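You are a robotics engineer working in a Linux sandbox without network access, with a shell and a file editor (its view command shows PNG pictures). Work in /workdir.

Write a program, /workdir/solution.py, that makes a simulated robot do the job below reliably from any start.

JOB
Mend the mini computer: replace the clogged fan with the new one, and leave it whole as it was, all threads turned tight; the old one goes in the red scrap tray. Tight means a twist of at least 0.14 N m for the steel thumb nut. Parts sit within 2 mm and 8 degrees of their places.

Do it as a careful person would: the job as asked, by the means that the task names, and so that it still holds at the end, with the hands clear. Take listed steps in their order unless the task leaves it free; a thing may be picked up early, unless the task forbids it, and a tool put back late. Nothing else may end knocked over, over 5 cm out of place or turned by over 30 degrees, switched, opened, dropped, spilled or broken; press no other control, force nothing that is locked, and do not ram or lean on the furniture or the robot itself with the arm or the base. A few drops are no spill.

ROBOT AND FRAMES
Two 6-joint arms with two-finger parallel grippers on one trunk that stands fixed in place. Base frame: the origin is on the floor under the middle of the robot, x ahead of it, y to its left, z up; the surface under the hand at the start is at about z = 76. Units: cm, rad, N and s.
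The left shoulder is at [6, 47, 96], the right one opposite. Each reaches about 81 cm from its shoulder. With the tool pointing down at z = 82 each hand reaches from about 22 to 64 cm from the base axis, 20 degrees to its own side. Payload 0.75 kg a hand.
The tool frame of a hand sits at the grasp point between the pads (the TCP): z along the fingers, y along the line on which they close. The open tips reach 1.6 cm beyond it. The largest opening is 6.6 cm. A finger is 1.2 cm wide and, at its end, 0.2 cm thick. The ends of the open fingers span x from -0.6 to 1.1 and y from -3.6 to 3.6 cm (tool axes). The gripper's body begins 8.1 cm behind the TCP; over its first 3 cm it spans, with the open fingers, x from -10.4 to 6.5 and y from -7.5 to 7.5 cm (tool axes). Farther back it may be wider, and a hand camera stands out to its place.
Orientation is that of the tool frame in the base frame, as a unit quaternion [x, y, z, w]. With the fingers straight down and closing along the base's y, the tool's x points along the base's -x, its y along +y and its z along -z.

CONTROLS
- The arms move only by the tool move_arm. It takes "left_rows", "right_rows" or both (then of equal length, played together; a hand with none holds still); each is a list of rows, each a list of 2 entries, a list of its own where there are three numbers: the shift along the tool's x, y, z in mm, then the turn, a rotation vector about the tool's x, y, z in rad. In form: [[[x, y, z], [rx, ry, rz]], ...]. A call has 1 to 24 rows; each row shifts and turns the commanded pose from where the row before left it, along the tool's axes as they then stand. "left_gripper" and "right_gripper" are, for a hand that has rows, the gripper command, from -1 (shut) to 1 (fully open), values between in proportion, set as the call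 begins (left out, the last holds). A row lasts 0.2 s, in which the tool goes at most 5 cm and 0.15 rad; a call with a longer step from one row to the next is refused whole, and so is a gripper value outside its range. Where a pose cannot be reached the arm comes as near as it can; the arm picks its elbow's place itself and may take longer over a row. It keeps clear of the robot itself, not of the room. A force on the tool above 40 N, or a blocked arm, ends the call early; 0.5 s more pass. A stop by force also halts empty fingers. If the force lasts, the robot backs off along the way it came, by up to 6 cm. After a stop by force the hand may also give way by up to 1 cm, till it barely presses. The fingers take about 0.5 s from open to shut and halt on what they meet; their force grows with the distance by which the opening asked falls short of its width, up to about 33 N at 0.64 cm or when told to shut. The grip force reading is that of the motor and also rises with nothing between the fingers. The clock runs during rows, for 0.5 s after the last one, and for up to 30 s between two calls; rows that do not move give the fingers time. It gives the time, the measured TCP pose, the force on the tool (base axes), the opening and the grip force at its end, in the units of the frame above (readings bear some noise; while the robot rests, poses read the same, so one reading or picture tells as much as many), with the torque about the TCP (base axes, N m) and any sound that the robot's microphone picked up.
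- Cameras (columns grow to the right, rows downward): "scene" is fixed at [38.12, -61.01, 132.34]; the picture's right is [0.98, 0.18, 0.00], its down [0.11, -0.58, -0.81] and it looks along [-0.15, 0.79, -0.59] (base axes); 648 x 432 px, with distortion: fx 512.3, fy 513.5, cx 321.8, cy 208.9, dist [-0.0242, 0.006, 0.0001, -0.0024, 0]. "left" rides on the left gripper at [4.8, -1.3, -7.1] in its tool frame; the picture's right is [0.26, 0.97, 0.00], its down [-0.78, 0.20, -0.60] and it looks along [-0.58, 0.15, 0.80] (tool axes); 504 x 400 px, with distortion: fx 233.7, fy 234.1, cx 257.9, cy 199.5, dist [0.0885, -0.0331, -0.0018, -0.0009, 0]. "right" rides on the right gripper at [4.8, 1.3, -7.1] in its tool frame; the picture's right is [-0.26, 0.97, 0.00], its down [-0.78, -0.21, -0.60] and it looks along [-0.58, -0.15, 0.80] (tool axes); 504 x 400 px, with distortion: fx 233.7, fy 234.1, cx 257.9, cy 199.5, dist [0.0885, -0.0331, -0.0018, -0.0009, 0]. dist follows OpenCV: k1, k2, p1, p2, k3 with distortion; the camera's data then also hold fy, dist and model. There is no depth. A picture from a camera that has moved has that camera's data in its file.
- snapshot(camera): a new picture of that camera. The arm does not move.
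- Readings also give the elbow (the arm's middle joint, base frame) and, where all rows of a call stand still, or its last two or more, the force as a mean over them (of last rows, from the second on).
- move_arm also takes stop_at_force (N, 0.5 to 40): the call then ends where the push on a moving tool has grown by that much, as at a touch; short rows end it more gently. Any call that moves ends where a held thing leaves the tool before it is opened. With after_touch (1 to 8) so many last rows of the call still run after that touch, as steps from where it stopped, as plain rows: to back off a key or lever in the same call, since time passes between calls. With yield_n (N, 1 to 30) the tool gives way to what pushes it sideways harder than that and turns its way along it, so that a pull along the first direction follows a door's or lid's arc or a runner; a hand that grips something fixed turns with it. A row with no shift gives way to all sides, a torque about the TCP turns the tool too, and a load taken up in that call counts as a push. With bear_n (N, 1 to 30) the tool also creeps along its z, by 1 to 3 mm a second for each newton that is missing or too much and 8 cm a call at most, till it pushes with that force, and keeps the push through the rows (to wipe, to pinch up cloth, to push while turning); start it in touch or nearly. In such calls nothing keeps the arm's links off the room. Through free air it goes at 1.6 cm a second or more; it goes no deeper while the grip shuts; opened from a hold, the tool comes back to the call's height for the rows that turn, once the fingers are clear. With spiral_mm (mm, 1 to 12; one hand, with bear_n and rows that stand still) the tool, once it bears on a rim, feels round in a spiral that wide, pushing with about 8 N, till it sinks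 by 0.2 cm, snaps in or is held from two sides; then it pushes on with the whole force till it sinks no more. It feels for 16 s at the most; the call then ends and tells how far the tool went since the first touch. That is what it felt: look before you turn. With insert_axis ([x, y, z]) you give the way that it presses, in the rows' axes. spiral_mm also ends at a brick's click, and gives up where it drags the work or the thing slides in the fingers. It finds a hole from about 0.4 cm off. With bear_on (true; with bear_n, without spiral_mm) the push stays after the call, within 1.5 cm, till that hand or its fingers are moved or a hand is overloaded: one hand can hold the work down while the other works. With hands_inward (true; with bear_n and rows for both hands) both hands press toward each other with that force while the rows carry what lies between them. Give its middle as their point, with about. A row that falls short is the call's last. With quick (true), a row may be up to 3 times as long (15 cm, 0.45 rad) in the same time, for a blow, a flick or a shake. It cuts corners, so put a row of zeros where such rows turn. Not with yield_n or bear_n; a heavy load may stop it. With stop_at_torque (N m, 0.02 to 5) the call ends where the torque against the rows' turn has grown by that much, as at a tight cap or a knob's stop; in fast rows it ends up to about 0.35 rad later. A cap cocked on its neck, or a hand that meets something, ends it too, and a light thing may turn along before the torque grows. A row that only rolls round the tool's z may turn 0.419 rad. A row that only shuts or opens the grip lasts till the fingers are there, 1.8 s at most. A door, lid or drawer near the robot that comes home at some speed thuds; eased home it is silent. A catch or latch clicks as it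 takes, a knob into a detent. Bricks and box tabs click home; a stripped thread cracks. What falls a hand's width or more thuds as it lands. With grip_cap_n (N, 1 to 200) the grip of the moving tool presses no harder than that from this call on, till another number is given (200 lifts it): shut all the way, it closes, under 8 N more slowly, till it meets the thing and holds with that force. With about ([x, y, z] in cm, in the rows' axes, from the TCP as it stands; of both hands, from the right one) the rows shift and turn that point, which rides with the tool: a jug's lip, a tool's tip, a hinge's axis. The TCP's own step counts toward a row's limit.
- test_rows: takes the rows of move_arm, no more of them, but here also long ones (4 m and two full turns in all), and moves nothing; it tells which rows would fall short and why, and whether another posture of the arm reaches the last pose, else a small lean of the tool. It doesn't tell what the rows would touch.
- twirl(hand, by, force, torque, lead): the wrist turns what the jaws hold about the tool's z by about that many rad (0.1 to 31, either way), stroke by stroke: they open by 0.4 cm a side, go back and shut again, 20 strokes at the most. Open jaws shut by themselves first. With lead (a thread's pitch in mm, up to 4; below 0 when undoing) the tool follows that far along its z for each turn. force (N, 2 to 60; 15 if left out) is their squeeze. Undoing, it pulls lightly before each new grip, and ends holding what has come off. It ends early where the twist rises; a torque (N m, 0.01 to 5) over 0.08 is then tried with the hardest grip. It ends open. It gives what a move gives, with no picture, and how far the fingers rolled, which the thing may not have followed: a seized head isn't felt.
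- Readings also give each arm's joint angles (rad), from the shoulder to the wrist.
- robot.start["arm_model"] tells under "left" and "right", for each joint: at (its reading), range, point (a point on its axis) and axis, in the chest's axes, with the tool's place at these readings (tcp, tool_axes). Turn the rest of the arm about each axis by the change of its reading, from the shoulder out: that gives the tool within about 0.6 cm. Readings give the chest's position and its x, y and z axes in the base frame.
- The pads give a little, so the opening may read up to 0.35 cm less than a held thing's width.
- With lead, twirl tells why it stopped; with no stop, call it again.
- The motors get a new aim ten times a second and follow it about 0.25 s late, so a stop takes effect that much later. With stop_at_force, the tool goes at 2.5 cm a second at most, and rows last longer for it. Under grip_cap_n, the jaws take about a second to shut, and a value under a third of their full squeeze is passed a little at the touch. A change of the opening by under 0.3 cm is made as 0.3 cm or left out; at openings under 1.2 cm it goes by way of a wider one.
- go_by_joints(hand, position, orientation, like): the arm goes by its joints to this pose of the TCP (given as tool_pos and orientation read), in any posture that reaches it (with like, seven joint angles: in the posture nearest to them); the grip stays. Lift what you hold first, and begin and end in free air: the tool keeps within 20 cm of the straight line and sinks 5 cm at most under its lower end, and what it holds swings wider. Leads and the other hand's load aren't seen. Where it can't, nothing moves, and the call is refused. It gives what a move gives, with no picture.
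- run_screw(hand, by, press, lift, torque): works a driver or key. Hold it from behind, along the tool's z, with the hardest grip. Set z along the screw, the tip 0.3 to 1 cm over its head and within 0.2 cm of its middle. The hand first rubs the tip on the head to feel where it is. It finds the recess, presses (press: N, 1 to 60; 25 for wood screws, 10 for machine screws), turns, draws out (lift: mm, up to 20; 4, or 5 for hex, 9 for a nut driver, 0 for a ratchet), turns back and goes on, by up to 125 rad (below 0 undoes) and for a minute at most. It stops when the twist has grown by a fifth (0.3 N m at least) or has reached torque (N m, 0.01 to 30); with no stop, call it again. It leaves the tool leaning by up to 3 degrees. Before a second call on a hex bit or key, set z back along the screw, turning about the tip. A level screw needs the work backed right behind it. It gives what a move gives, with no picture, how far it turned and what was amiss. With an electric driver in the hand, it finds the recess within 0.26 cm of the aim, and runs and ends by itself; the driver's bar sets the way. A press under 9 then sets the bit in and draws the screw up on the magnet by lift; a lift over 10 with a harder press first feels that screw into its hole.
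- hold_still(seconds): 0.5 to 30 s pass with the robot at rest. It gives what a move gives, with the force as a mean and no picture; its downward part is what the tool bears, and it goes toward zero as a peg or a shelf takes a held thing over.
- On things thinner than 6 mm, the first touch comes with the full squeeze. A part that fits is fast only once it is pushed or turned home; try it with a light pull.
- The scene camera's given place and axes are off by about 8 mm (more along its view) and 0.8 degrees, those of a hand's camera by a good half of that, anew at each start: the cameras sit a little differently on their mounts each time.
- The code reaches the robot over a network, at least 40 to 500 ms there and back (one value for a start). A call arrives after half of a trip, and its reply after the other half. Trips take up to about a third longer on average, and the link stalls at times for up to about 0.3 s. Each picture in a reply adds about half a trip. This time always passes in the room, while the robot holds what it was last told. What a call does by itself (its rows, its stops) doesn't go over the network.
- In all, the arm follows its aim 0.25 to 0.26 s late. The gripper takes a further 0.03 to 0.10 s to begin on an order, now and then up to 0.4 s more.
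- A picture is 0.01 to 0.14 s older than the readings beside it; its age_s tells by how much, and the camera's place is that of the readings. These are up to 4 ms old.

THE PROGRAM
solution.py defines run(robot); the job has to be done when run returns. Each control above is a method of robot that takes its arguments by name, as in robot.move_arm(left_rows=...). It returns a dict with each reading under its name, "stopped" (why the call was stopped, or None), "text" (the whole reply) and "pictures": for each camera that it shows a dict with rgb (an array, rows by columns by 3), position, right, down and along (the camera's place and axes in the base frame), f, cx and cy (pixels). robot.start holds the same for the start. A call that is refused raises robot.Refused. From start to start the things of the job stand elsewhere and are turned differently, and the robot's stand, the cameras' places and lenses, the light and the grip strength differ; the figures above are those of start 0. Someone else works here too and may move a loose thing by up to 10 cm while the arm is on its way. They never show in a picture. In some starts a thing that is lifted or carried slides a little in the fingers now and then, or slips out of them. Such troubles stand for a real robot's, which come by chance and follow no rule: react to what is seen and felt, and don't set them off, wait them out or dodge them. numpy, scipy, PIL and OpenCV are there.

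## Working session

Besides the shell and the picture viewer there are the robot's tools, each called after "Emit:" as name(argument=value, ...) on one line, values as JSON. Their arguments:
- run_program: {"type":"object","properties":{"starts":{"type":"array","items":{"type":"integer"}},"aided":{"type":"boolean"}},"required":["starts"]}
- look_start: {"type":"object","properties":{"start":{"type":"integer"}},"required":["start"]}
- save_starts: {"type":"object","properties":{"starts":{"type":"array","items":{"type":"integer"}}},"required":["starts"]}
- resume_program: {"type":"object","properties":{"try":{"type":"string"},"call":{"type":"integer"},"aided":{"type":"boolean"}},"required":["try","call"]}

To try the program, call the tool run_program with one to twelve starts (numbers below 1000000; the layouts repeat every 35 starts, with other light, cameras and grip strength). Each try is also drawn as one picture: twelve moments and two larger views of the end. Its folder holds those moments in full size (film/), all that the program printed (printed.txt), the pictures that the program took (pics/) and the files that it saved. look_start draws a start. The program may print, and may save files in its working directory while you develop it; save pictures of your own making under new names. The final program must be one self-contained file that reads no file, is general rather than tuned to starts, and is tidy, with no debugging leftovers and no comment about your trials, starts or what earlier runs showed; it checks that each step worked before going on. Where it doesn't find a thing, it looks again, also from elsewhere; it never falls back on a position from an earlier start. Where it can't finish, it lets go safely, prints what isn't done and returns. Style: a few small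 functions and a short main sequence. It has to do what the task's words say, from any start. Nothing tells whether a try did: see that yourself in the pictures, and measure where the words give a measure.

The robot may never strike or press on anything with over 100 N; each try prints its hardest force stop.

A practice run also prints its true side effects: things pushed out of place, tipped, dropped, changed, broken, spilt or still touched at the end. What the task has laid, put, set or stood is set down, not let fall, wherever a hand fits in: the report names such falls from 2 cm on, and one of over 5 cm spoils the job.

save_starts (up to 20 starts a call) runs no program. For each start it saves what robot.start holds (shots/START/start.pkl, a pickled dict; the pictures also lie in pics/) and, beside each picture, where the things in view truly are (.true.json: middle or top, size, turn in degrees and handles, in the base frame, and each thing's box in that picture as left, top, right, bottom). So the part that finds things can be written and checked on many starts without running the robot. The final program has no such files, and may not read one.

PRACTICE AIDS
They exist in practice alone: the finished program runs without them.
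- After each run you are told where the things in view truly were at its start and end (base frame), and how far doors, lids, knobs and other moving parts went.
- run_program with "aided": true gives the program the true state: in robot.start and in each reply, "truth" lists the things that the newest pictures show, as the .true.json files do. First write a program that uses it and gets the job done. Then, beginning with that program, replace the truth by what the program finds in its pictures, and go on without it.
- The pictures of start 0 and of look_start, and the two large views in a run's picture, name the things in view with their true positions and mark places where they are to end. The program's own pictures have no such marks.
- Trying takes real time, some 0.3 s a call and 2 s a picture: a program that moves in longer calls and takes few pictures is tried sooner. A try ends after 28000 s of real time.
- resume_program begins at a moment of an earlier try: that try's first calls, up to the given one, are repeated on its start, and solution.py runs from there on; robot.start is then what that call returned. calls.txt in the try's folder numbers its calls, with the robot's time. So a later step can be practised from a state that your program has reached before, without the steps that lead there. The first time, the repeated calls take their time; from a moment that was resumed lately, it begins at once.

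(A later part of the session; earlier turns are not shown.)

```bash
cd /workdir/dev; wc -l src/*.py; cat build.py; cat src/a_geom.py src/b_models.py src/c_picture.py
```

```text
   67 src/a_geom.py
   85 src/b_models.py
  116 src/c_picture.py
  169 src/d_arm.py
   93 src/e_hand.py
   33 src/f_table.py
  211 src/g_bench.py
  349 src/h_job.py
 1123 total
import glob,sys
open('/workdir/dev/sol.py','w').write(''.join(open(f).read() for f in sorted(glob.glob('/workdir/dev/src/*.py'))))
"""Replace the clogged fan of a mini computer, with two soft arms guided by their hand cameras.

Lengths are in cm, angles in rad. A pose is a 4 x 4 matrix; a place is (x, y, yaw) on the table.
"""
import itertools

import cv2
import numpy as np
from scipy.spatial.transform import Rotation

TABLE = 76.0
PI = np.pi


class Trouble(Exception):
    """A step did not work."""


# ---------------------------------------------------------------- geometry

def frame(shift=(0, 0, 0), turn=(0, 0, 0)):
    pose = np.eye(4)
    pose[:3, :3], pose[:3, 3] = cv2.Rodrigues(np.array(turn, float))[0], shift
    return pose


def from_axes(origin, *axes):
    return frame(origin, Rotation.from_matrix(np.transpose(axes)).as_rotvec())


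def turn_of(pose):
    return Rotation.from_matrix(pose[:3, :3]).as_rotvec()


def on_table(place, height=0.0):
    return frame([place[0], place[1], TABLE + height], [0, 0, place[2]])


def place_of(pose):
    return np.array([pose[0, 3], pose[1, 3], np.arctan2(pose[1, 0], pose[0, 0])])


def raised(pose, by):
    return frame([0, 0, by]) @ pose


def apply(pose, points):
    return np.asarray(points) @ pose[:3, :3].T + pose[:3, 3]


def between(start, end, share):
    turn = frame(turn=share * turn_of(end @ inv(start))) @ frame(turn=turn_of(start))
    return frame(start[:3, 3] + share * (end[:3, 3] - start[:3, 3])) @ turn


def gap(start, end):
    """Distance and angle between two poses."""
    return np.array([norm(end[:3, 3] - start[:3, 3]), norm(turn_of(inv(start) @ end))])


def wrap(angle, period=2 * PI):
    return (angle + period / 2) % period - period / 2


inv, norm = np.linalg.inv, np.linalg.norm


# ---------------------------------------------------------------- edge models
# A row is a point, its tangent (the inside lies to the left), the contrast from outside to inside
# (weights of red, green, blue and of brightness either way) and the side from which the edge shows.

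DARK, LIGHT, ANY = (-.33, -.33, -.33, 0), (.33, .33, .33, 0), (0, 0, 0, 1)
GREY, RED, GREEN = (-.7, 0, .7, .7), (1, -.6, -.4, 0), (-1, 1.6, -.6, 0)
FRONT, BACK = 1, -1


def line(start, end, contrast, side=0, spacing=.3):
    start, way = np.array(start, float), np.subtract(end, start)
    count = max(1, round(norm(way) / spacing))
    return np.array([[*(start + way * (i + 1) / (count + 1)), *(way / norm(way)), *contrast, side] for i in range(count)])


def outline(corners, z, *look, **spacing):
    return np.vstack([line([*a, z], [*b, z], *look, **spacing) for a, b in zip(corners, np.roll(corners, -1, 0))])


def box(half_x, half_y, z, *look, **spacing):
    return outline([(-half_x, -half_y), (half_x, -half_y), (half_x, half_y), (-half_x, half_y)], z, *look, **spacing)


def ring(radius, z, contrast, side=0, count=20):
    return np.array([[radius * np.cos(a), radius * np.sin(a), z, -np.sin(a), np.cos(a), 0, *contrast, side]
                     for a in np.arange(count) * 2 * PI / count])


def moved(edges, shift, yaw=0.0):
    return np.c_[apply(frame(shift, [0, 0, yaw]), edges[:, :3]), apply(frame(turn=[0, 0, yaw]), edges[:, 3:6]), edges[:, 6:]]


STUD, STUD_TOP, RIM, LID_TOP, SEAT = 4.8, 4.3, 2.5, 3.3, 1.4
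GUIDE = outline([(2.28, 1.1), (2.28, 2.28), (-2.28, 2.28), (-2.28, 1.1), (-2.08, 1.1), (-2.08, 2.08), (2.08, 2.08), (2.08, 1.1)], 1.7, LIGHT)
LID_FACE = np.vstack([box(6.1, 2.9, .8, GREY, BACK), box(6.1, 2.9, .8, ANY, FRONT)]
                     + [moved(box(.12, 1.9, .8, DARK, spacing=.5), [x, 0, 0]) for x in np.arange(-2.1, 2.2, .6)])
LID = np.vstack([LID_FACE, box(6.1, 2.9, 0, GREY, FRONT)])
SHUT_CASE = np.vstack([moved(LID_FACE, [0, 0, RIM]), box(6.1, 2.9, 0, GREY, FRONT)])
OPEN_CASE = np.vstack([box(6.1, 2.9, RIM, GREY, BACK), box(6.1, 2.9, RIM, ANY, FRONT), box(6.1, 2.9, 0, GREY, FRONT),
                       box(5.85, 2.65, RIM, DARK), GUIDE, moved(GUIDE, [0, 0, 0], PI)])
CHIP = box(1, 1, SEAT, LIGHT, spacing=.15)
NEW_FAN = np.vstack([box(2, 2, 1, DARK, BACK), box(2, 2, 0, DARK, FRONT), ring(.65, 1, LIGHT)])
OLD_FAN = np.vstack([box(2, 2, 1, GREY, BACK), box(2, 2, 1, ANY, FRONT), box(2, 2, 0, GREY, FRONT), ring(1.85, 1, DARK)])
NUT = np.vstack([ring(1.05, 1.3, GREY, BACK, 32), ring(1.05, 1.3, ANY, FRONT, 32), ring(1.05, 0, GREY, FRONT, 32), ring(.25, 1.3, ANY, 0, 10)])
TRAY = np.vstack([box(4.25, 5, 2.2, RED, BACK, spacing=.5), box(4.1, 4.85, 0, RED, FRONT, spacing=.5)])


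def finger_outline(opening, sign, length=3.2, corner=.15):
    """Corners of a finger as its hand's camera sees it, in the tool frame."""
    front, back = np.array([.874, .218, 1.6]), np.array([-.106, 0, 1.6])
    front_way, back_way = np.array([.201, .43, -1]), np.array([-.362, .1, -1])
    corners = np.array([front + length * front_way, front + corner * front_way, [.77, 0, 1.6], [0, 0, 1.6],
                        back + corner * back_way, back + length * back_way])
    return (corners + [0, opening / 2, 0]) * [1, sign, 1]


def finger_edges(opening):
    return np.vstack([line(corners[i], corners[i + 1], DARK if sign > 0 else LIGHT, spacing=.2)
                      for sign in (-1, 1) for corners in [finger_outline(opening, sign)] for i in (0, 2, 4)])


def grasp(tip_height, yaw, tilt=0.0, along=.38):
    """The tool's pose in a thing's frame, with the fingertips round its middle."""
    return frame([0, 0, tip_height + .5 * abs(np.sin(tilt))], [0, 0, yaw]) @ frame(turn=[0, PI + tilt, 0]) @ frame([-along, 0, -1.6])


class Thing:
    def __init__(self, name, edges, size, period, tip_height=.35, tilts=(0,), along=.38):
        self.name, self.edges, self.size, self.period = name, edges, np.array(size), period
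        self.place, self.height = None, 0.0
        self.grasps = [grasp(tip_height, yaw, tilt, along) for tilt in tilts for yaw in np.arange(0, 6.2, period or PI / 4)]

    @property
    def pose(self):
        return on_table(self.place, self.height)

    def corners(self):
        return np.array(list(itertools.product((-.5, .5), (-.5, .5), (0, 1)))) * self.size

    def distance(self, points):
        """From points to the thing's box."""
        local = apply(inv(self.pose), points) - [0, 0, self.size[2] / 2]
        return norm(np.maximum(np.abs(local) - self.size / 2, 0), axis=-1)


# ---------------------------------------------------------------- pictures

class Picture:
    """A picture, scaled so that the wooden top reads about (1, 1, 1), and the matching of edge models in it."""

    def __init__(self, shot):
        self.shot = shot
        rgb = cv2.GaussianBlur(shot["rgb"].astype(np.float32), (0, 0), .7)
        red, green, blue = rgb.reshape(-1, 3).T
        wood = (red > 1.1 * blue) & (red < 1.4 * green) & (green > .97 * blue) & (green > 50)
        self.image = rgb / (np.median(rgb.reshape(-1, 3)[wood], 0) if wood.sum() > 500 else np.float32([170, 150, 130]))
        self.hidden = np.pad(np.zeros(np.subtract(rgb.shape[:2], 6), np.uint8), 3, constant_values=1)
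        self.camera = from_axes(shot["position"], shot["right"], shot["down"], shot["along"])

    def project(self, points):
        """Pixels of points that are given in the camera's frame."""
        k1, k2, p1, p2, k3 = map(float, self.shot["dist"])
        depth = np.maximum(points[..., 2], .5)
        x, y = np.clip(points[..., 0] / depth, -1.6, 1.6), np.clip(points[..., 1] / depth, -1.6, 1.6)
        r = x * x + y * y
        gain = 1 + r * (k1 + r * (k2 + r * k3)) + 2 * (p1 * y + p2 * x)
        return np.stack([self.shot["f"] * (x * gain + p2 * r) + self.shot["cx"],
                         self.shot["fy"] * (y * gain + p1 * r) + self.shot["cy"]], -1)

    @staticmethod
    def read(image, pixels):
        return cv2.remap(image, pixels.astype(np.float32), None, cv2.INTER_LINEAR, borderMode=cv2.BORDER_REPLICATE)

    def hide(self, points, margin=4):
        """Leave out the hull of these points (camera frame)."""
        hull = cv2.convexHull(np.round(self.project(points)).astype(np.int32))
        cv2.fillConvexPoly(self.hidden, hull, 1)
        cv2.polylines(self.hidden, [hull], True, 1, 2 * margin)

    @staticmethod
    def response(edges, change):
        """How well colour changes (..., edge, rgb) agree with the contrast expected at the edges."""
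        weights = edges[:, 6:10].astype(np.float32)
        return np.einsum("...ec,ec->...e", change, weights[:, :3]) + weights[:, 3] * np.abs(change @ np.full(3, 1 / 3, np.float32))

    @staticmethod
    def faces(edges, eyes):
        """Which edges show to cameras at these points of the model's frame."""
        outward = np.cross(edges[:, 3:6], [0, 0, 1])
        return (eyes @ outward.T - (edges[:, :3] * outward).sum(1)) * edges[:, 10] >= 0

    def contrast(self, edges, places, height, width):
        """For many places at once: how well the colours to both sides of the model's edges suit it."""
        view = inv(self.camera)
        cos, sin, zero = np.cos(places[:, 2]), np.sin(places[:, 2]), 0 * places[:, 2]
        turns = view[:3, :3] @ np.array([[cos, -sin, zero], [sin, cos, zero], [zero, zero, zero + 1]]).transpose(2, 0, 1)
        origins = apply(view, np.c_[places[:, :2], zero + TABLE + height])
        outward = width * np.cross(edges[:, 3:6], [0, 0, 1])
        inner, outer = (self.project(np.float32(points) @ np.float32(turns).transpose(0, 2, 1) + np.float32(origins[:, None]))
                        for points in (edges[:, :3] - outward, edges[:, :3] + outward))
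        facing = self.faces(edges, -np.einsum("nij,ni->nj", turns, origins))
        seen = facing & (self.read(self.hidden, inner) + self.read(self.hidden, outer) == 0)
        response = self.response(edges, self.read(self.image, inner) - self.read(self.image, outer))
        return (seen * response / (np.abs(response) + .12)).sum(1) / np.maximum(seen.sum(1), .6 * facing.sum(1) + 1)

    def scan(self, edges, height, middle, span, keep=4):
        """The likeliest distinct places within span (x, y, yaw) of middle, searched from coarse to fine."""
        radius = norm(edges[:, :2], axis=1).max()
        unit = np.array([1, 1, 1 / radius])
        width = min(.6, radius / 4)
        places = middle + np.array(list(itertools.product(*[width * u * np.arange(-(s // (width * u)), s // (width * u) + 1)
                                                            for s, u in zip(span, unit)])))
        for level in range(3):
            some = edges[::max(1, len(edges) // (50 << level))]
            scores = np.concatenate([self.contrast(some, part, height, width) for part in np.array_split(places, len(places) // 4000 + 1)])
            places, width = places[np.argsort(-scores)], width / 2
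            if level < 2:
                around = np.array(list(itertools.product(*[(-1, 0, 1) if s else (0,) for s in span]))) * width * unit
                places = np.unique((places[:150, None] + around).reshape(-1, 3).round(4), axis=0)
        best = []
        while len(places) and len(best) < keep:
            best.append(places[0])
            places = places[norm((places - places[0]) / unit, axis=1) > .45]
        return best

    def find_edges(self, edges, pose, reach):
        """For each edge of a model at a pose (camera frame): its pixel, its normal, the way to the nearest
        suitable edge in the picture, the weight of that find, and whether the edge is in view."""
        pixels = self.project(apply(pose, edges[:, :3]))
        along = self.project(apply(pose, edges[:, :3] + .01 * edges[:, 3:6])) - pixels
        along /= norm(along, axis=1)[:, None] + 1e-12
        normals = along[:, ::-1] * [-1, 1]
        offsets = np.arange(-reach - 1.5, reach + 1.6, .5)
        profile = sum(self.read(self.image, pixels + k * along + offsets[:, None, None] * normals) for k in (-1, 0, 1)) / 3
        slope = np.maximum(self.response(edges, profile[:-2] - profile[2:]), 0)
        peaks = (slope[1:-1] >= slope[:-2]) & (slope[1:-1] > slope[2:])
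        offsets, each = offsets[2:-2], np.arange(len(edges))
        best = np.argmax(peaks * np.sqrt(slope[1:-1]) * np.exp(-.5 * (offsets / (.7 * reach + .5)) ** 2)[:, None], 0)
        before, top, after = (slope[best + k, each] for k in range(3))
        ways = offsets[best] + .25 * np.clip((before - after) / np.minimum(before - 2 * top + after, -1e-9), -1, 1)
        seen = self.faces(edges, inv(pose)[:3, 3]) & (self.read(self.hidden, pixels[None])[0] == 0)
        return pixels, normals, ways, seen * peaks[best, each] * top ** 2 / (top ** 2 + .02 ** 2), seen

    def fit(self, edges, pose_for, start, reach=5):
        """Fit pose_for(x) to the picture, x being of unit variance beforehand. Gives the score, x and its covariance."""
        x, identity = np.array(start, float), np.eye(len(start))
        for reach in np.geomspace(reach, 1.5, 7):
            pose = pose_for(x)
            pixels, normals, ways, weights, seen = self.find_edges(edges, pose, reach)
            slopes = np.array([((self.project(apply(pose_for(x + 1e-4 * unit), edges[:, :3])) - pixels) * normals).sum(1) * 1e4
                               for unit in identity])
            change = 0 * x
            for _ in range(4):
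                trust = weights / (1 + ((ways - change @ slopes) / (.3 * reach)) ** 2) ** 2 / 1.5 ** 2
                information = (slopes * trust) @ slopes.T + identity
                change = np.linalg.solve(information, slopes @ (trust * ways) - x)
            x += change
        hits = weights @ np.exp(-.5 * ((ways - change @ slopes) / .7) ** 2)
        return hits / max(seen.sum(), .4 * self.faces(edges, inv(pose)[:3, 3]).sum() + 1), x, inv(information)
```

```bash
cd /workdir/dev; cat src/d_arm.py src/e_hand.py src/f_table.py
```

```text
# ---------------------------------------------------------------- arms

JOINTS = [0, 1, 3, 4, 5, 6]
ENCODER_STEP = 2 * PI / 4096
STIFFNESS = np.array([100, 230, 250, 60, 60, 14.])
BIAS_DOUBT = np.array([.02, .03, .03, .06, .06, .06])
STILL = [[0, 0, 0], [0, 0, 0]]


class Arm:
    """Motion of a soft arm. True angles are readings plus a bias; each joint rests within a band of slack round its aim."""

    def __init__(self, robot, side):
        model, chest = robot.start["arm_model"][side], np.array(robot.start["chest position"])
        self.robot, self.side, self.sign = robot, side, 1 if side == "left" else -1
        self.zero, self.limits, self.axes, self.pivots = (np.array(model[key])[JOINTS] for key in ("at", "range", "axis", "point"))
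        self.axes, self.pivots = self.axes / norm(self.axes, axis=1)[:, None], self.pivots + chest
        self.tool, self.shoulder = from_axes(model["tcp"] + chest, *model["tool_axes"]), self.pivots[0, :2]
        self.spin = -np.sign(self.axes[5] @ self.tool[:3, 2])
        self.bias, self.heard = np.zeros(6), ""
        self.slack = np.array([[0, 3], [-5, 16], [2, 7], [0, 3], [-3, 4], [0, 4]]) / 1000
        self.slack_doubt = np.array([np.diag(pair) ** 2 for pair in [(3, 1), (10, 4), (5, 2), (3, 1), (4, 1.5), (2, 1)]]) / 1e6
        self.note(robot.start)
        self.aim, self.wanted = self.angles.copy(), self.angles.copy()

    def note(self, reply):
        self.heard += str(reply.get("heard", ""))
        if self.side + "_joint angles" in reply:
            self.angles = np.round(np.array(reply[self.side + "_joint angles"])[JOINTS] / ENCODER_STEP) * ENCODER_STEP
            self.opening = reply[self.side + "_grip_width"]
            self.twist = np.dot(reply[self.side + "_wrist_torque"], self.forward(self.angles)[:3, 2])
        return reply

    def chain(self, angles):
        """The tool's pose and the Jacobian."""
        pose, axes, pivots = np.eye(4), [], []
        for axis, pivot, angle in zip(self.axes, self.pivots, angles - self.zero):
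            axes.append(pose[:3, :3] @ axis)
            pivots.append(apply(pose, pivot))
            turn = frame(pivot, axis * angle)
            turn[:3, 3] -= turn[:3, :3] @ pivot
            pose = pose @ turn
        pose = pose @ self.tool
        return pose, np.vstack([np.cross(axes, pose[:3, 3] - pivots).T, np.transpose(axes)])

    def forward(self, angles):
        return self.chain(angles)[0]

    @property
    def pose(self):
        return self.forward(self.angles + self.bias)

    def solve(self, goal, seed=None, bend=.25, roll=3.0):
        """Angles that give a pose, with the elbow and the wrist well bent; None if there are none."""
        if norm(apply(goal, [0, 0, -20]) - self.pivots[1]) > 60.6 * np.cos(bend / 2):
            return None
        angles = self.zero.copy() if seed is None else seed.copy()
        for _ in range(50):
            pose, jacobian = self.chain(angles)
            change = np.linalg.solve(jacobian, np.r_[goal[:3, 3] - pose[:3, 3], turn_of(goal @ inv(pose))])
            angles += change * min(1, .4 / (np.abs(change).max() + 1e-12))
            if np.abs(change).max() < 1e-5:
                angles[5] = wrap(angles[5] - self.bias[5]) + self.bias[5]
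                read = angles - self.bias
                inside = np.all((read > self.limits[:, 0] + .04) & (read < self.limits[:, 1] - .04))
                return angles if inside and min(read[2], read[4]) > .8 * bend and abs(read[5]) < roll else None
        return None

    def reaches(self, *poses):
        """Whether the arm has these poses with room to spare."""
        return all(self.solve(pose, bend=.5, roll=2.75) is not None for pose in poses)

    def route(self, goal, step=2.5):
        """Joint readings along the straight way to a pose."""
        start = self.angles + self.bias
        end = self.solve(goal, start)
        if end is None:
            raise Trouble("a pose is out of reach")
        first, last = self.forward(start), self.forward(np.r_[end[:5], start[5]])
        count = int(max(*gap(first, last) / [step, .12], abs(end[5] - start[5]) / .13)) + 1
        angles, route = start, []
        for share in np.arange(1, count + 1) / count:
            angles = self.solve(between(first, last, share) @ frame(turn=[0, 0, self.spin * share * (start[5] - end[5])]), angles, .1)
            if angles is None:
                raise Trouble("the way is out of reach")
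            route.append(angles - self.bias)
        return route

    def rows(self, aims):
        poses, rows = [self.forward(aim) for aim in [self.aim, *aims]], []
        for start, end in zip(poses, poses[1:]):
            count = int(max(gap(start, end) / [4.5, .14])) + 1
            parts = [between(start, end, i / count) for i in range(count + 1)]
            rows += [[(10 * step[:3, 3]).tolist(), turn_of(step).tolist()] for step in (inv(a) @ b for a, b in zip(parts, parts[1:]))]
        return rows

    def send(self, rows, aim, **options):
        """Play rows that end at this aim. Tells whether a stop on torque came; any other stop is trouble."""
        self.aim = aim.copy()
        for first in range(0, len(rows), 24):
            reply = self.note(self.robot.move_arm(**{self.side + "_rows": rows[first:first + 24]}, **options))
            if reply["stopped"]:
                self.aim, self.wanted = self.angles.copy(), self.angles.copy()
                self.slack_doubt[:, 0, 0] += .004 ** 2
                if "stop_at_torque" in options and "torque" in reply["stopped"]:
                    return True
                raise Trouble(reply["stopped"])
        return False

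    def go(self, goal, step=2.5, touching=False):
        """Move straight, leading each joint by its slack, and learn the slack from where the joints come to rest."""
        start, self.wanted = self.angles, self.angles.copy()
        lead, way, aims = self.aim - start, np.zeros(6), []
        for angles in self.route(goal, step):
            moving = np.abs(angles - self.wanted) > .0009
            way[moving], self.wanted[moving] = np.sign(angles - self.wanted)[moving], angles[moving]
            lead = np.where(way, self.slack[:, 0] + way * self.slack[:, 1], lead)
            aims.append(self.wanted + lead)
        aims += [aims[-1], aims[-1], self.wanted + self.slack[:, 0]]
        self.send(self.rows(aims), aims[-1])
        travel = np.abs(self.angles - start)[:5].max()
        self.slack_doubt += np.diag([.0003 + .01 * travel, .0001 + .003 * travel]) ** 2
        for joint in [] if touching else np.flatnonzero(way * (self.angles - start) > .002):
            edge, doubt = np.array([1, way[joint]]), self.slack_doubt[joint]
            gain = doubt @ edge / (edge @ doubt @ edge + .002 ** 2)
            self.slack[joint] += gain * (aims[-2][joint] - self.angles[joint] - edge @ self.slack[joint])
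            self.slack[joint, 1] = max(self.slack[joint, 1], .002)
            self.slack_doubt[joint] -= np.outer(gain, edge @ doubt)

    def settle(self, goal, within=.15, step=2.5):
        for _ in range(3):
            self.go(goal, step)
            if gap(self.pose, goal)[0] < within:
                return

    def press(self, force):
        """Bear down with about this force (N) at the pose last asked for."""
        aim = self.wanted + self.slack[:, 0] - self.chain(self.wanted)[1][2] * force / 100 / STIFFNESS
        self.send(self.rows([aim, aim]), aim)

    def relax(self):
        self.wanted = self.angles.copy()
        self.press(0)

    def roll(self, by, **options):
        """Turn the wrist alone; counterclockwise from above is positive."""
        count, change = int(abs(by) / .41) + 1, np.r_[np.zeros(5), self.spin * by]
        self.wanted = self.wanted + change
        return self.send([[[0, 0, 0], [0, 0, -by / count]]] * count + [STILL], self.aim + change, **options)

    def roll_to(self, angle):
        self.roll(angle - self.spin * self.wanted[5])

    def roll_for(self, goal):
        """The roll that gives the tool a pose's heading."""
        angles = self.solve(goal)
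        return np.inf if angles is None else self.spin * (angles[5] - self.bias[5] - self.wanted[5])

    def grip(self, opening):
        self.send([STILL], self.aim, **{self.side + "_gripper": float(np.clip(opening / 3.3 - 1, -1, 1))})

    def spheres(self, pose, opening):
        """Middles and radii of balls that cover the hand; the first four are the fingers."""
        balls = [(.4, s * (opening / 2 + out), z, r) for s in (-1, 1) for out, z, r in ((.4, -.3, .9), (1.1, -3.5, 1.7))]
        balls += [(0, y, -10, 3) for y in (-5, 0, 5)] + [(0, 0, z, 3.5) for z in (-14, -19)]
        balls = np.array(balls + [(-8.2, 0, -10.2, 2.9), (5.3, -1.3 * self.sign, -8, 1.8)])
        return apply(pose, balls[:, :3]), balls[:, 3]


class Hand(Arm):
    """An arm with its camera, and what it holds."""

    def __init__(self, robot, side):
        super().__init__(robot, side)
        s = self.sign
        self.mount = from_axes([4.8, -1.27 * s, -7.06], [.2562 * s, .9666, 0], [-.7758, .2055 * s, -.5966], [-.5767, .1532 * s, .8025])
        self.bias_doubt, self.looked_at = np.diag(BIAS_DOUBT ** 2), self.angles
        self.load, self.in_hand, self.calibrated = None, None, False

    def snapshot(self):
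        picture = Picture(self.note(self.robot.snapshot(camera=self.side))["pictures"][self.side])
        picture.camera = self.pose @ self.mount
        return picture

    def calibrate(self):
        """Find how the camera sits on the hand, from the outline of the fingers."""
        mount, doubt = self.mount, np.diag([.25, .25, .45, .005, .005, .005])
        for opening, guesses, reach in ((6.6, (-2.4, -.8, .8, 2.4), 12), (2.2, (0,), 5)):
            self.grip(opening)
            picture, edges = self.snapshot(), finger_edges(self.opening)
            score, x, left = max((picture.fit(edges, lambda x: inv(mount @ frame(*np.split(doubt @ x, 2))), [a, b, 0, 0, 0, 0], reach)
                                  for a in guesses for b in guesses), key=lambda fit: fit[0])
            if score < .75:
                return
            mount, doubt = mount @ frame(*np.split(doubt @ x, 2)), doubt @ np.linalg.cholesky(left)
        self.mount, self.calibrated = mount, True

    def view(self, hide_load=True):
        picture = self.snapshot()
        for sign in (-1, 1):
            corners = finger_outline(self.opening, sign, 6.5, 0)
            picture.hide(apply(inv(self.mount), np.vstack([corners, corners[[0, -1]] + [0, 2 * sign, 0]])))
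        if self.load and hide_load:
            picture.hide(apply(inv(self.mount) @ self.in_hand, self.load.corners()))
        return picture

    def look(self, thing, span=0, others=()):
        """Find a thing at its place or within span of it. That corrects its place and the joints' bias. Tells whether it was seen."""
        picture = self.view()
        guesses = picture.scan(thing.edges, thing.height, thing.place, (1.3, 1.3, min(.2, thing.period)), 3)
        if span:
            for other in others:
                picture.hide(apply(inv(picture.camera) @ other.pose, other.corners() * [.8, .8, 1]), 1)
            guesses += picture.scan(thing.edges, thing.height, thing.place, (span, span, thing.period / 2))
        travel = (np.abs(self.angles - self.looked_at) * [1, 1, 1, 1, 1, .05]).max()
        doubt = np.diag([0.] * 6 + [1, 1, .01 if thing.period else 1e-8])
        doubt[:6, :6] = self.bias_doubt + np.eye(6) * (.001 + .02 * travel) ** 2
        spread, fits = np.linalg.cholesky(doubt), []
        for place in guesses:
            def state(x, place=place):
                return np.split(np.r_[self.bias, place] + spread @ x, [6])

            def pose_for(x):
                bias, place = state(x)
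                return inv(self.forward(self.angles + bias) @ self.mount) @ on_table(place, thing.height)

            score, x, left = picture.fit(thing.edges, pose_for, np.zeros(9))
            fits.append((score - .004 * x @ x - .03 * (norm(place - thing.place) > 3), *state(x), left))
        score, bias, place, left = max(fits, key=lambda fit: fit[0])
        if score > .45:
            self.bias, thing.place, self.looked_at = bias, place, self.angles
            self.bias_doubt = (spread @ left @ spread.T)[:6, :6]
        return score > .45

    def check_load(self):
        """Measure how the held thing sits in the fingers. Gives its pose."""
        picture, pose, fits = self.view(hide_load=False), self.pose @ self.in_hand, []
        if abs(self.opening - self.load.size[1] + .12) > .45:
            raise Trouble(f"the {self.load.name} is not in the hand")
        spread = np.array([.25, .05, .15, .01, .08, .015])
        guesses = picture.scan(self.load.edges, pose[2, 3] - TABLE, place_of(pose), (.7, .7, 0), 2)
        for place in [place_of(pose), *guesses]:
            middle = self.in_hand[:3, 3] + self.pose[:3, :3].T @ np.r_[place[:2] - pose[:2, 3], 0]

            def in_hand(x, middle=middle):
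                return frame(middle + (spread * x)[:3], (spread * x)[3:]) @ frame(turn=turn_of(self.in_hand))

            score, x, _ = picture.fit(self.load.edges, lambda x: inv(self.mount) @ in_hand(x), np.zeros(6), 4)
            fits.append((score - .004 * x @ x - .3 * abs(in_hand(x)[1, 3]), in_hand(x)))
        score, best = max(fits, key=lambda fit: fit[0])
        if score > .35:
            self.in_hand = best
        return self.pose @ self.in_hand

    def left_behind(self, case, rise):
        """Whether the case has stayed on the table while the hand rose from it."""
        picture, spread = self.view(), np.array([.3, .3, .2, .04, .04, .04])
        scores = [picture.fit(case.edges, lambda x: inv(picture.camera) @ pose @ frame(*np.split(spread * x, 2)), np.zeros(6))
                  for pose in (case.pose, raised(case.pose, rise))]
        return scores[0][0] - .004 * scores[0][1] @ scores[0][1] > scores[1][0] - .004 * scores[1][1] @ scores[1][1]


class Top:
    """A map of where the table top is bare."""

    CELL, CORNER = .25, np.array([18, -48])

    def __init__(self):
        self.cells = np.dstack([*(np.indices((220, 384)) * self.CELL + self.CORNER[:, None, None]), np.full((220, 384), TABLE)])
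        self.bare = np.zeros((220, 384), bool)

    def survey(self, picture, reach):
        """Enter what a picture shows within reach of its camera."""
        points = apply(inv(picture.camera), self.cells)
        pixels = picture.project(points)
        colour = picture.read(picture.image, pixels)
        level = colour.mean(2) + .01
        step = cv2.morphologyEx(np.log(level), cv2.MORPH_GRADIENT, np.ones((3, 3)))
        plain = (level > .3) & (colour[..., 2] < 1.12 * level) & (colour[..., 0] < 1.2 * level) & (step < .16)
        seen = (picture.read(picture.hidden, pixels) == 0) & (points[..., 2] > 1) & (norm(points, axis=2) < reach)
        seen = cv2.erode(seen.astype(np.uint8), np.ones((3, 3))) > 0
        self.bare[seen] = plain[seen]

    def clear(self, thing):
        self.bare |= thing.distance(self.cells + [0, 0, thing.height]) < 1.2

    def room(self, points, things, lifted):
        """How far points are from anything, counting these things in and the lifted one out."""
        bare = self.bare | (lifted.place is not None and lifted.distance(self.cells + [0, 0, lifted.height]) < 1.2)
        for thing in things:
            bare &= thing.distance(self.cells + [0, 0, thing.height]) > .1
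        room = cv2.distanceTransform(np.pad(bare[1:-1, 1:-1], 1).astype(np.uint8), cv2.DIST_L2, 5) * self.CELL
        return Picture.read(room, (points[..., 1::-1] - self.CORNER[::-1]) / self.CELL)
```

```bash
cd /workdir/dev; cat src/g_bench.py
```

```text
# ---------------------------------------------------------------- finding and moving things

class Bench:
    """The hands, the things and the ways to find, take and put them. A part that is on the case or in a hand has no place."""

    def __init__(self, robot):
        self.robot, self.top = robot, Top()
        self.hands = [Hand(robot, side) for side in ("left", "right")]
        tilts = (0, .25, -.25, .5, -.5)
        self.case = Thing("case", SHUT_CASE, (12.2, 5.8, 4.6), PI, 1.2, tilts)
        self.lid = Thing("lid", LID, (12.2, 5.8, .8), PI, .3)
        self.nuts = [Thing("nut", NUT, (2.1, 2.1, 1.3), 0, along=.15) for _ in range(2)]
        self.old_fan = Thing("old fan", OLD_FAN, (4, 4, 1), PI / 2, tilts=tilts)
        self.new_fan = Thing("new fan", NEW_FAN, (4, 4, 1), PI / 2, tilts=tilts)
        self.tray = Thing("tray", TRAY, (8.5, 10, 2.2), PI)
        self.worker, self.home = self.hands[0], None

    def others(self, *but):
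        things = [self.case, self.lid, *self.nuts, self.old_fan, self.new_fan, self.tray]
        return [thing for thing in things if thing.place is not None and thing not in but]

    def other_hand(self, hand):
        return self.hands[hand is self.hands[0]]

    def nearest_hand(self, thing):
        return min(self.hands, key=lambda hand: norm(thing.place[:2] - hand.shoulder))

    def travel(self, hand, goal):
        """Go to a pose: straight if it is all but above or below, else up, across and down."""
        start = hand.pose
        if norm((goal - start)[:2, 3]) > .8 or gap(start, goal)[1] > .2:
            lowest = [[0, 0, 1.6]] if hand.load is None else apply(hand.in_hand, hand.load.corners())
            way = np.linspace(start[:3, 3], goal[:3, 3], 20) * [1, 1, 0] + [0, 0, TABLE]
            near_case = self.case.place is not None and self.case.distance(way).min() < 8
            floor = TABLE + (1 if hand.load is self.case else 6 if near_case else 3.5)
            for pose in (start, goal):
                rise = floor - apply(pose, lowest)[:, 2].min()
                if rise > .2:
                    hand.settle(raised(pose, rise), .4)
        hand.go(goal, 2.5 if gap(hand.pose, goal)[0] > 5 else .7)

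    def rest(self, hand):
        goal = on_table((25, 33 * hand.sign, 0), 18) @ grasp(0, 0)
        if gap(hand.pose, goal)[0] > 4:
            self.travel(hand, goal)

    def use(self, hand):
        self.rest(self.other_hand(hand))
        return hand

    def overlook(self, hand, place, height):
        """Take the hand to three views of a place, one after another."""
        way = place[:2] - hand.shoulder
        middle = hand.shoulder + way * min(1, 51 / norm(way))
        for turn in (0, 2.1, -2.1):
            yaw = np.arctan2(way[1], way[0]) + turn
            self.travel(hand, on_table((*middle, yaw), height) @ grasp(0, 0) @ frame([3, 0, 0]))
            yield

    def spot(self, thing, picture):
        """Search the whole top for a thing in a picture of the scene camera."""
        spread = np.array([1, 1, 1.5, .02, .02, .1])
        for other in self.others(thing):
            picture.hide(apply(inv(picture.camera) @ other.pose, other.corners() * [.7, .7, 1]), 1)
        middle = np.array([43, 0, 0 if thing.place is None else thing.place[2]])
        score, place = max(((picture.fit(thing.edges, lambda x: inv(picture.camera) @ on_table(place) @ frame(*np.split(spread * x, 2)),
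                                         np.zeros(6), 3)[0] + picture.contrast(thing.edges, place[None], 0, .2)[0], place)
                            for place in picture.scan(thing.edges, 0, middle, (24, 40, thing.period / 2))), key=lambda fit: fit[0])
        if score > .8:
            thing.place, thing.height = place, 0.0
        return score > .8

    def scene(self):
        for hand in self.hands:
            self.rest(hand)
        return Picture(self.robot.snapshot(camera="scene")["pictures"]["scene"])

    def find(self, hand, thing):
        """See a thing from where the hand is, else from higher up and other sides, else with the scene camera."""
        if hand.look(thing, 12, self.others(thing)):
            return
        for _ in self.overlook(hand, thing.place, 14):
            if hand.look(thing, 16, self.others(thing)):
                return
        self.spot(thing, self.scene())
        raise Trouble(f"the {thing.name} is not where it was")

    def align(self, hand, thing, pose, within=.12):
        """Bring the tool to a pose given in a thing's frame, looking at the thing after each move."""
        for _ in range(5):
            self.travel(hand, thing.pose @ pose)
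            if not hand.look(thing):
                raise Trouble(f"the {thing.name} is out of sight")
            miss = (thing.pose @ pose - hand.pose)[:3, 3]
            if norm(miss * [1, 1, .5]) < within:
                return

    def approach(self, hand, thing, pose, above):
        """Come over a thing, find it and stop a little above a pose given in its frame."""
        self.travel(hand, raised(thing.pose @ pose, above + 4))
        self.find(hand, thing)
        self.align(hand, thing, raised(pose, above), .2)

    def clearance(self, hand, pose, opening, *but):
        """The least gap between the hand and the things, or what may lie low on the table."""
        middles, radii = hand.spheres(pose, opening)
        return min([(middles[4:, 2] - radii[4:]).min() - TABLE - 2.4] + [(thing.distance(middles) - radii).min() for thing in self.others(*but)])

    def effort(self, hand, pose, thing, *but):
        """How awkward it is to hold a thing at a pose: tilted, cramped, or with the hand's bulk toward the back of the desk."""
        clearance = self.clearance(hand, pose, thing.size[1] + 1, thing, *but)
        if clearance < .3 or not hand.reaches(pose, raised(pose, 6)):
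            return np.inf
        return 6 * norm(pose[:2, 2]) + 4 * max(0, 1.5 - clearance) - pose[0, 0]

    def free_places(self, thing):
        """All places where a thing and the fingers round it have room."""
        places = np.array(list(itertools.product(range(28, 56), range(-36, 37), np.arange(12) * PI / 6)), float)
        return places[self.room(thing, places) > 0]

    def room(self, thing, places):
        ends = (thing.size[0] - thing.size[1]) / 2 * np.c_[np.cos(places[:, 2]), np.sin(places[:, 2])]
        room = self.top.room(np.array([places[:, :2] + k * ends for k in (-1, 0, 1)]), self.others(thing), thing).min(0)
        return room - thing.size[1] / 2 - 2

    def best_place(self, hand, thing, hold, places, costs, height=0.0):
        """The least cost, and its place, among the places that a hand reaches with a given hold on a thing."""
        wrist = apply(hold, [0, 0, -20])
        cos, sin = np.cos(places[:, 2]), np.sin(places[:, 2])
        radii = norm(places[:, :2] + np.c_[cos * wrist[0] - sin * wrist[1], sin * wrist[0] + cos * wrist[1]] - hand.shoulder, axis=1)
        best = np.inf, None
        for i in [i for i in np.argsort(costs) if 30 < radii[i] < 57.5][:60]:
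            if costs[i] - 1 < best[0]:
                effort = self.effort(hand, on_table(places[i], height) @ hold, thing, *[self.tray] * (height > 0))
                best = min(best, (costs[i] + effort, places[i]), key=lambda option: option[0])
        return best

    def choose(self, thing, cost):
        """The hand and the grasp for taking a thing; cost(hand, grasp) tells what comes of each."""
        options = [(effort + cost(hand, hold), hand, hold) for hand in self.hands for hold in thing.grasps
                   for effort in [self.effort(hand, thing.pose @ hold, thing)] if effort < np.inf]
        total, hand, hold = min(options, key=lambda option: option[0], default=(np.inf, None, None))
        return (hand, hold) if total < np.inf else (None, None)

    def close_on(self, hand, thing, pose):
        """Shut the fingers on a thing that is at a pose."""
        hand.grip(0)
        if abs(hand.opening - thing.size[1] + .12) > .35:
            raise Trouble(f"the fingers missed the {thing.name}")
        hand.in_hand = inv(hand.pose) @ pose
        hand.in_hand[1, 3] = 0
        if thing.place is not None:
            self.top.clear(thing)
        hand.load, thing.place = thing, None

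    def take(self, hand, thing, hold):
        self.use(hand).grip(thing.size[1] + 1.5)
        self.approach(hand, thing, hold, thing.size[2] + .6 - apply(hold, [0, 0, 1.6])[2])
        self.align(hand, thing, hold, .17)
        self.close_on(hand, thing, thing.pose)

    def release(self, hand, rise):
        thing, hand.load = hand.load, None
        hand.relax()
        hand.grip(thing.size[1] + .8)
        hand.settle(raised(hand.pose, rise), .5, 1)

    def set_down(self, hand, place, height=0.0):
        thing = hand.load
        hand.check_load()
        self.travel(hand, on_table(place, height + .6) @ inv(hand.in_hand))
        hand.go(on_table(place, height - .25) @ inv(hand.in_hand), .3, touching=True)
        thing.place, thing.height = place_of(hand.pose @ hand.in_hand), height
        self.release(hand, thing.size[2] + 2.5)
        if not hand.look(thing):
            raise Trouble(f"the {thing.name} is not where it was put")

    def park(self, hand, cost):
        """Set the held thing down at the free place that costs least, after a look that it is still free."""
        thing = hand.load
        for _ in range(4):
            places = self.free_places(thing)
            _, place = self.best_place(hand, thing, inv(hand.in_hand), places, cost(places) - np.minimum(self.room(thing, places), 2) * 2)
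            if place is None:
                break
            self.travel(hand, on_table(place, 3.6) @ inv(hand.in_hand))
            self.top.survey(hand.view(), 24)
            if self.room(thing, place[None])[0] > -.6:
                return self.set_down(hand, place)
        raise Trouble(f"there is no room for the {thing.name}")

    def put_aside(self, hand):
        self.park(hand, lambda places: norm(places[:, :2] - self.case.place[:2], axis=1) + .6 * norm(places[:, :2] - hand.shoulder, axis=1))

    def pass_on(self, thing, receiver):
        """Move a thing nearer to a hand's shoulder, with the hand that holds it or else the one best fit for it."""
        origin = self.case.place if thing.place is None else thing.place

        def cost(places):
            return 3 * np.maximum(norm(places[:, :2] - receiver.shoulder, axis=1) - 54, 0) + .3 * norm(places[:, :2] - origin[:2], axis=1)

        hand = next((hand for hand in self.hands if hand.load is thing), None)
        if hand is None:
            places = self.free_places(thing)
            hand, hold = self.choose(thing, lambda hand, hold: self.best_place(hand, thing, hold, places, cost(places))[0])
            if hand is None:
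                raise Trouble(f"the {thing.name} is out of reach")
            self.take(hand, thing, hold)
        self.park(hand, cost)
```

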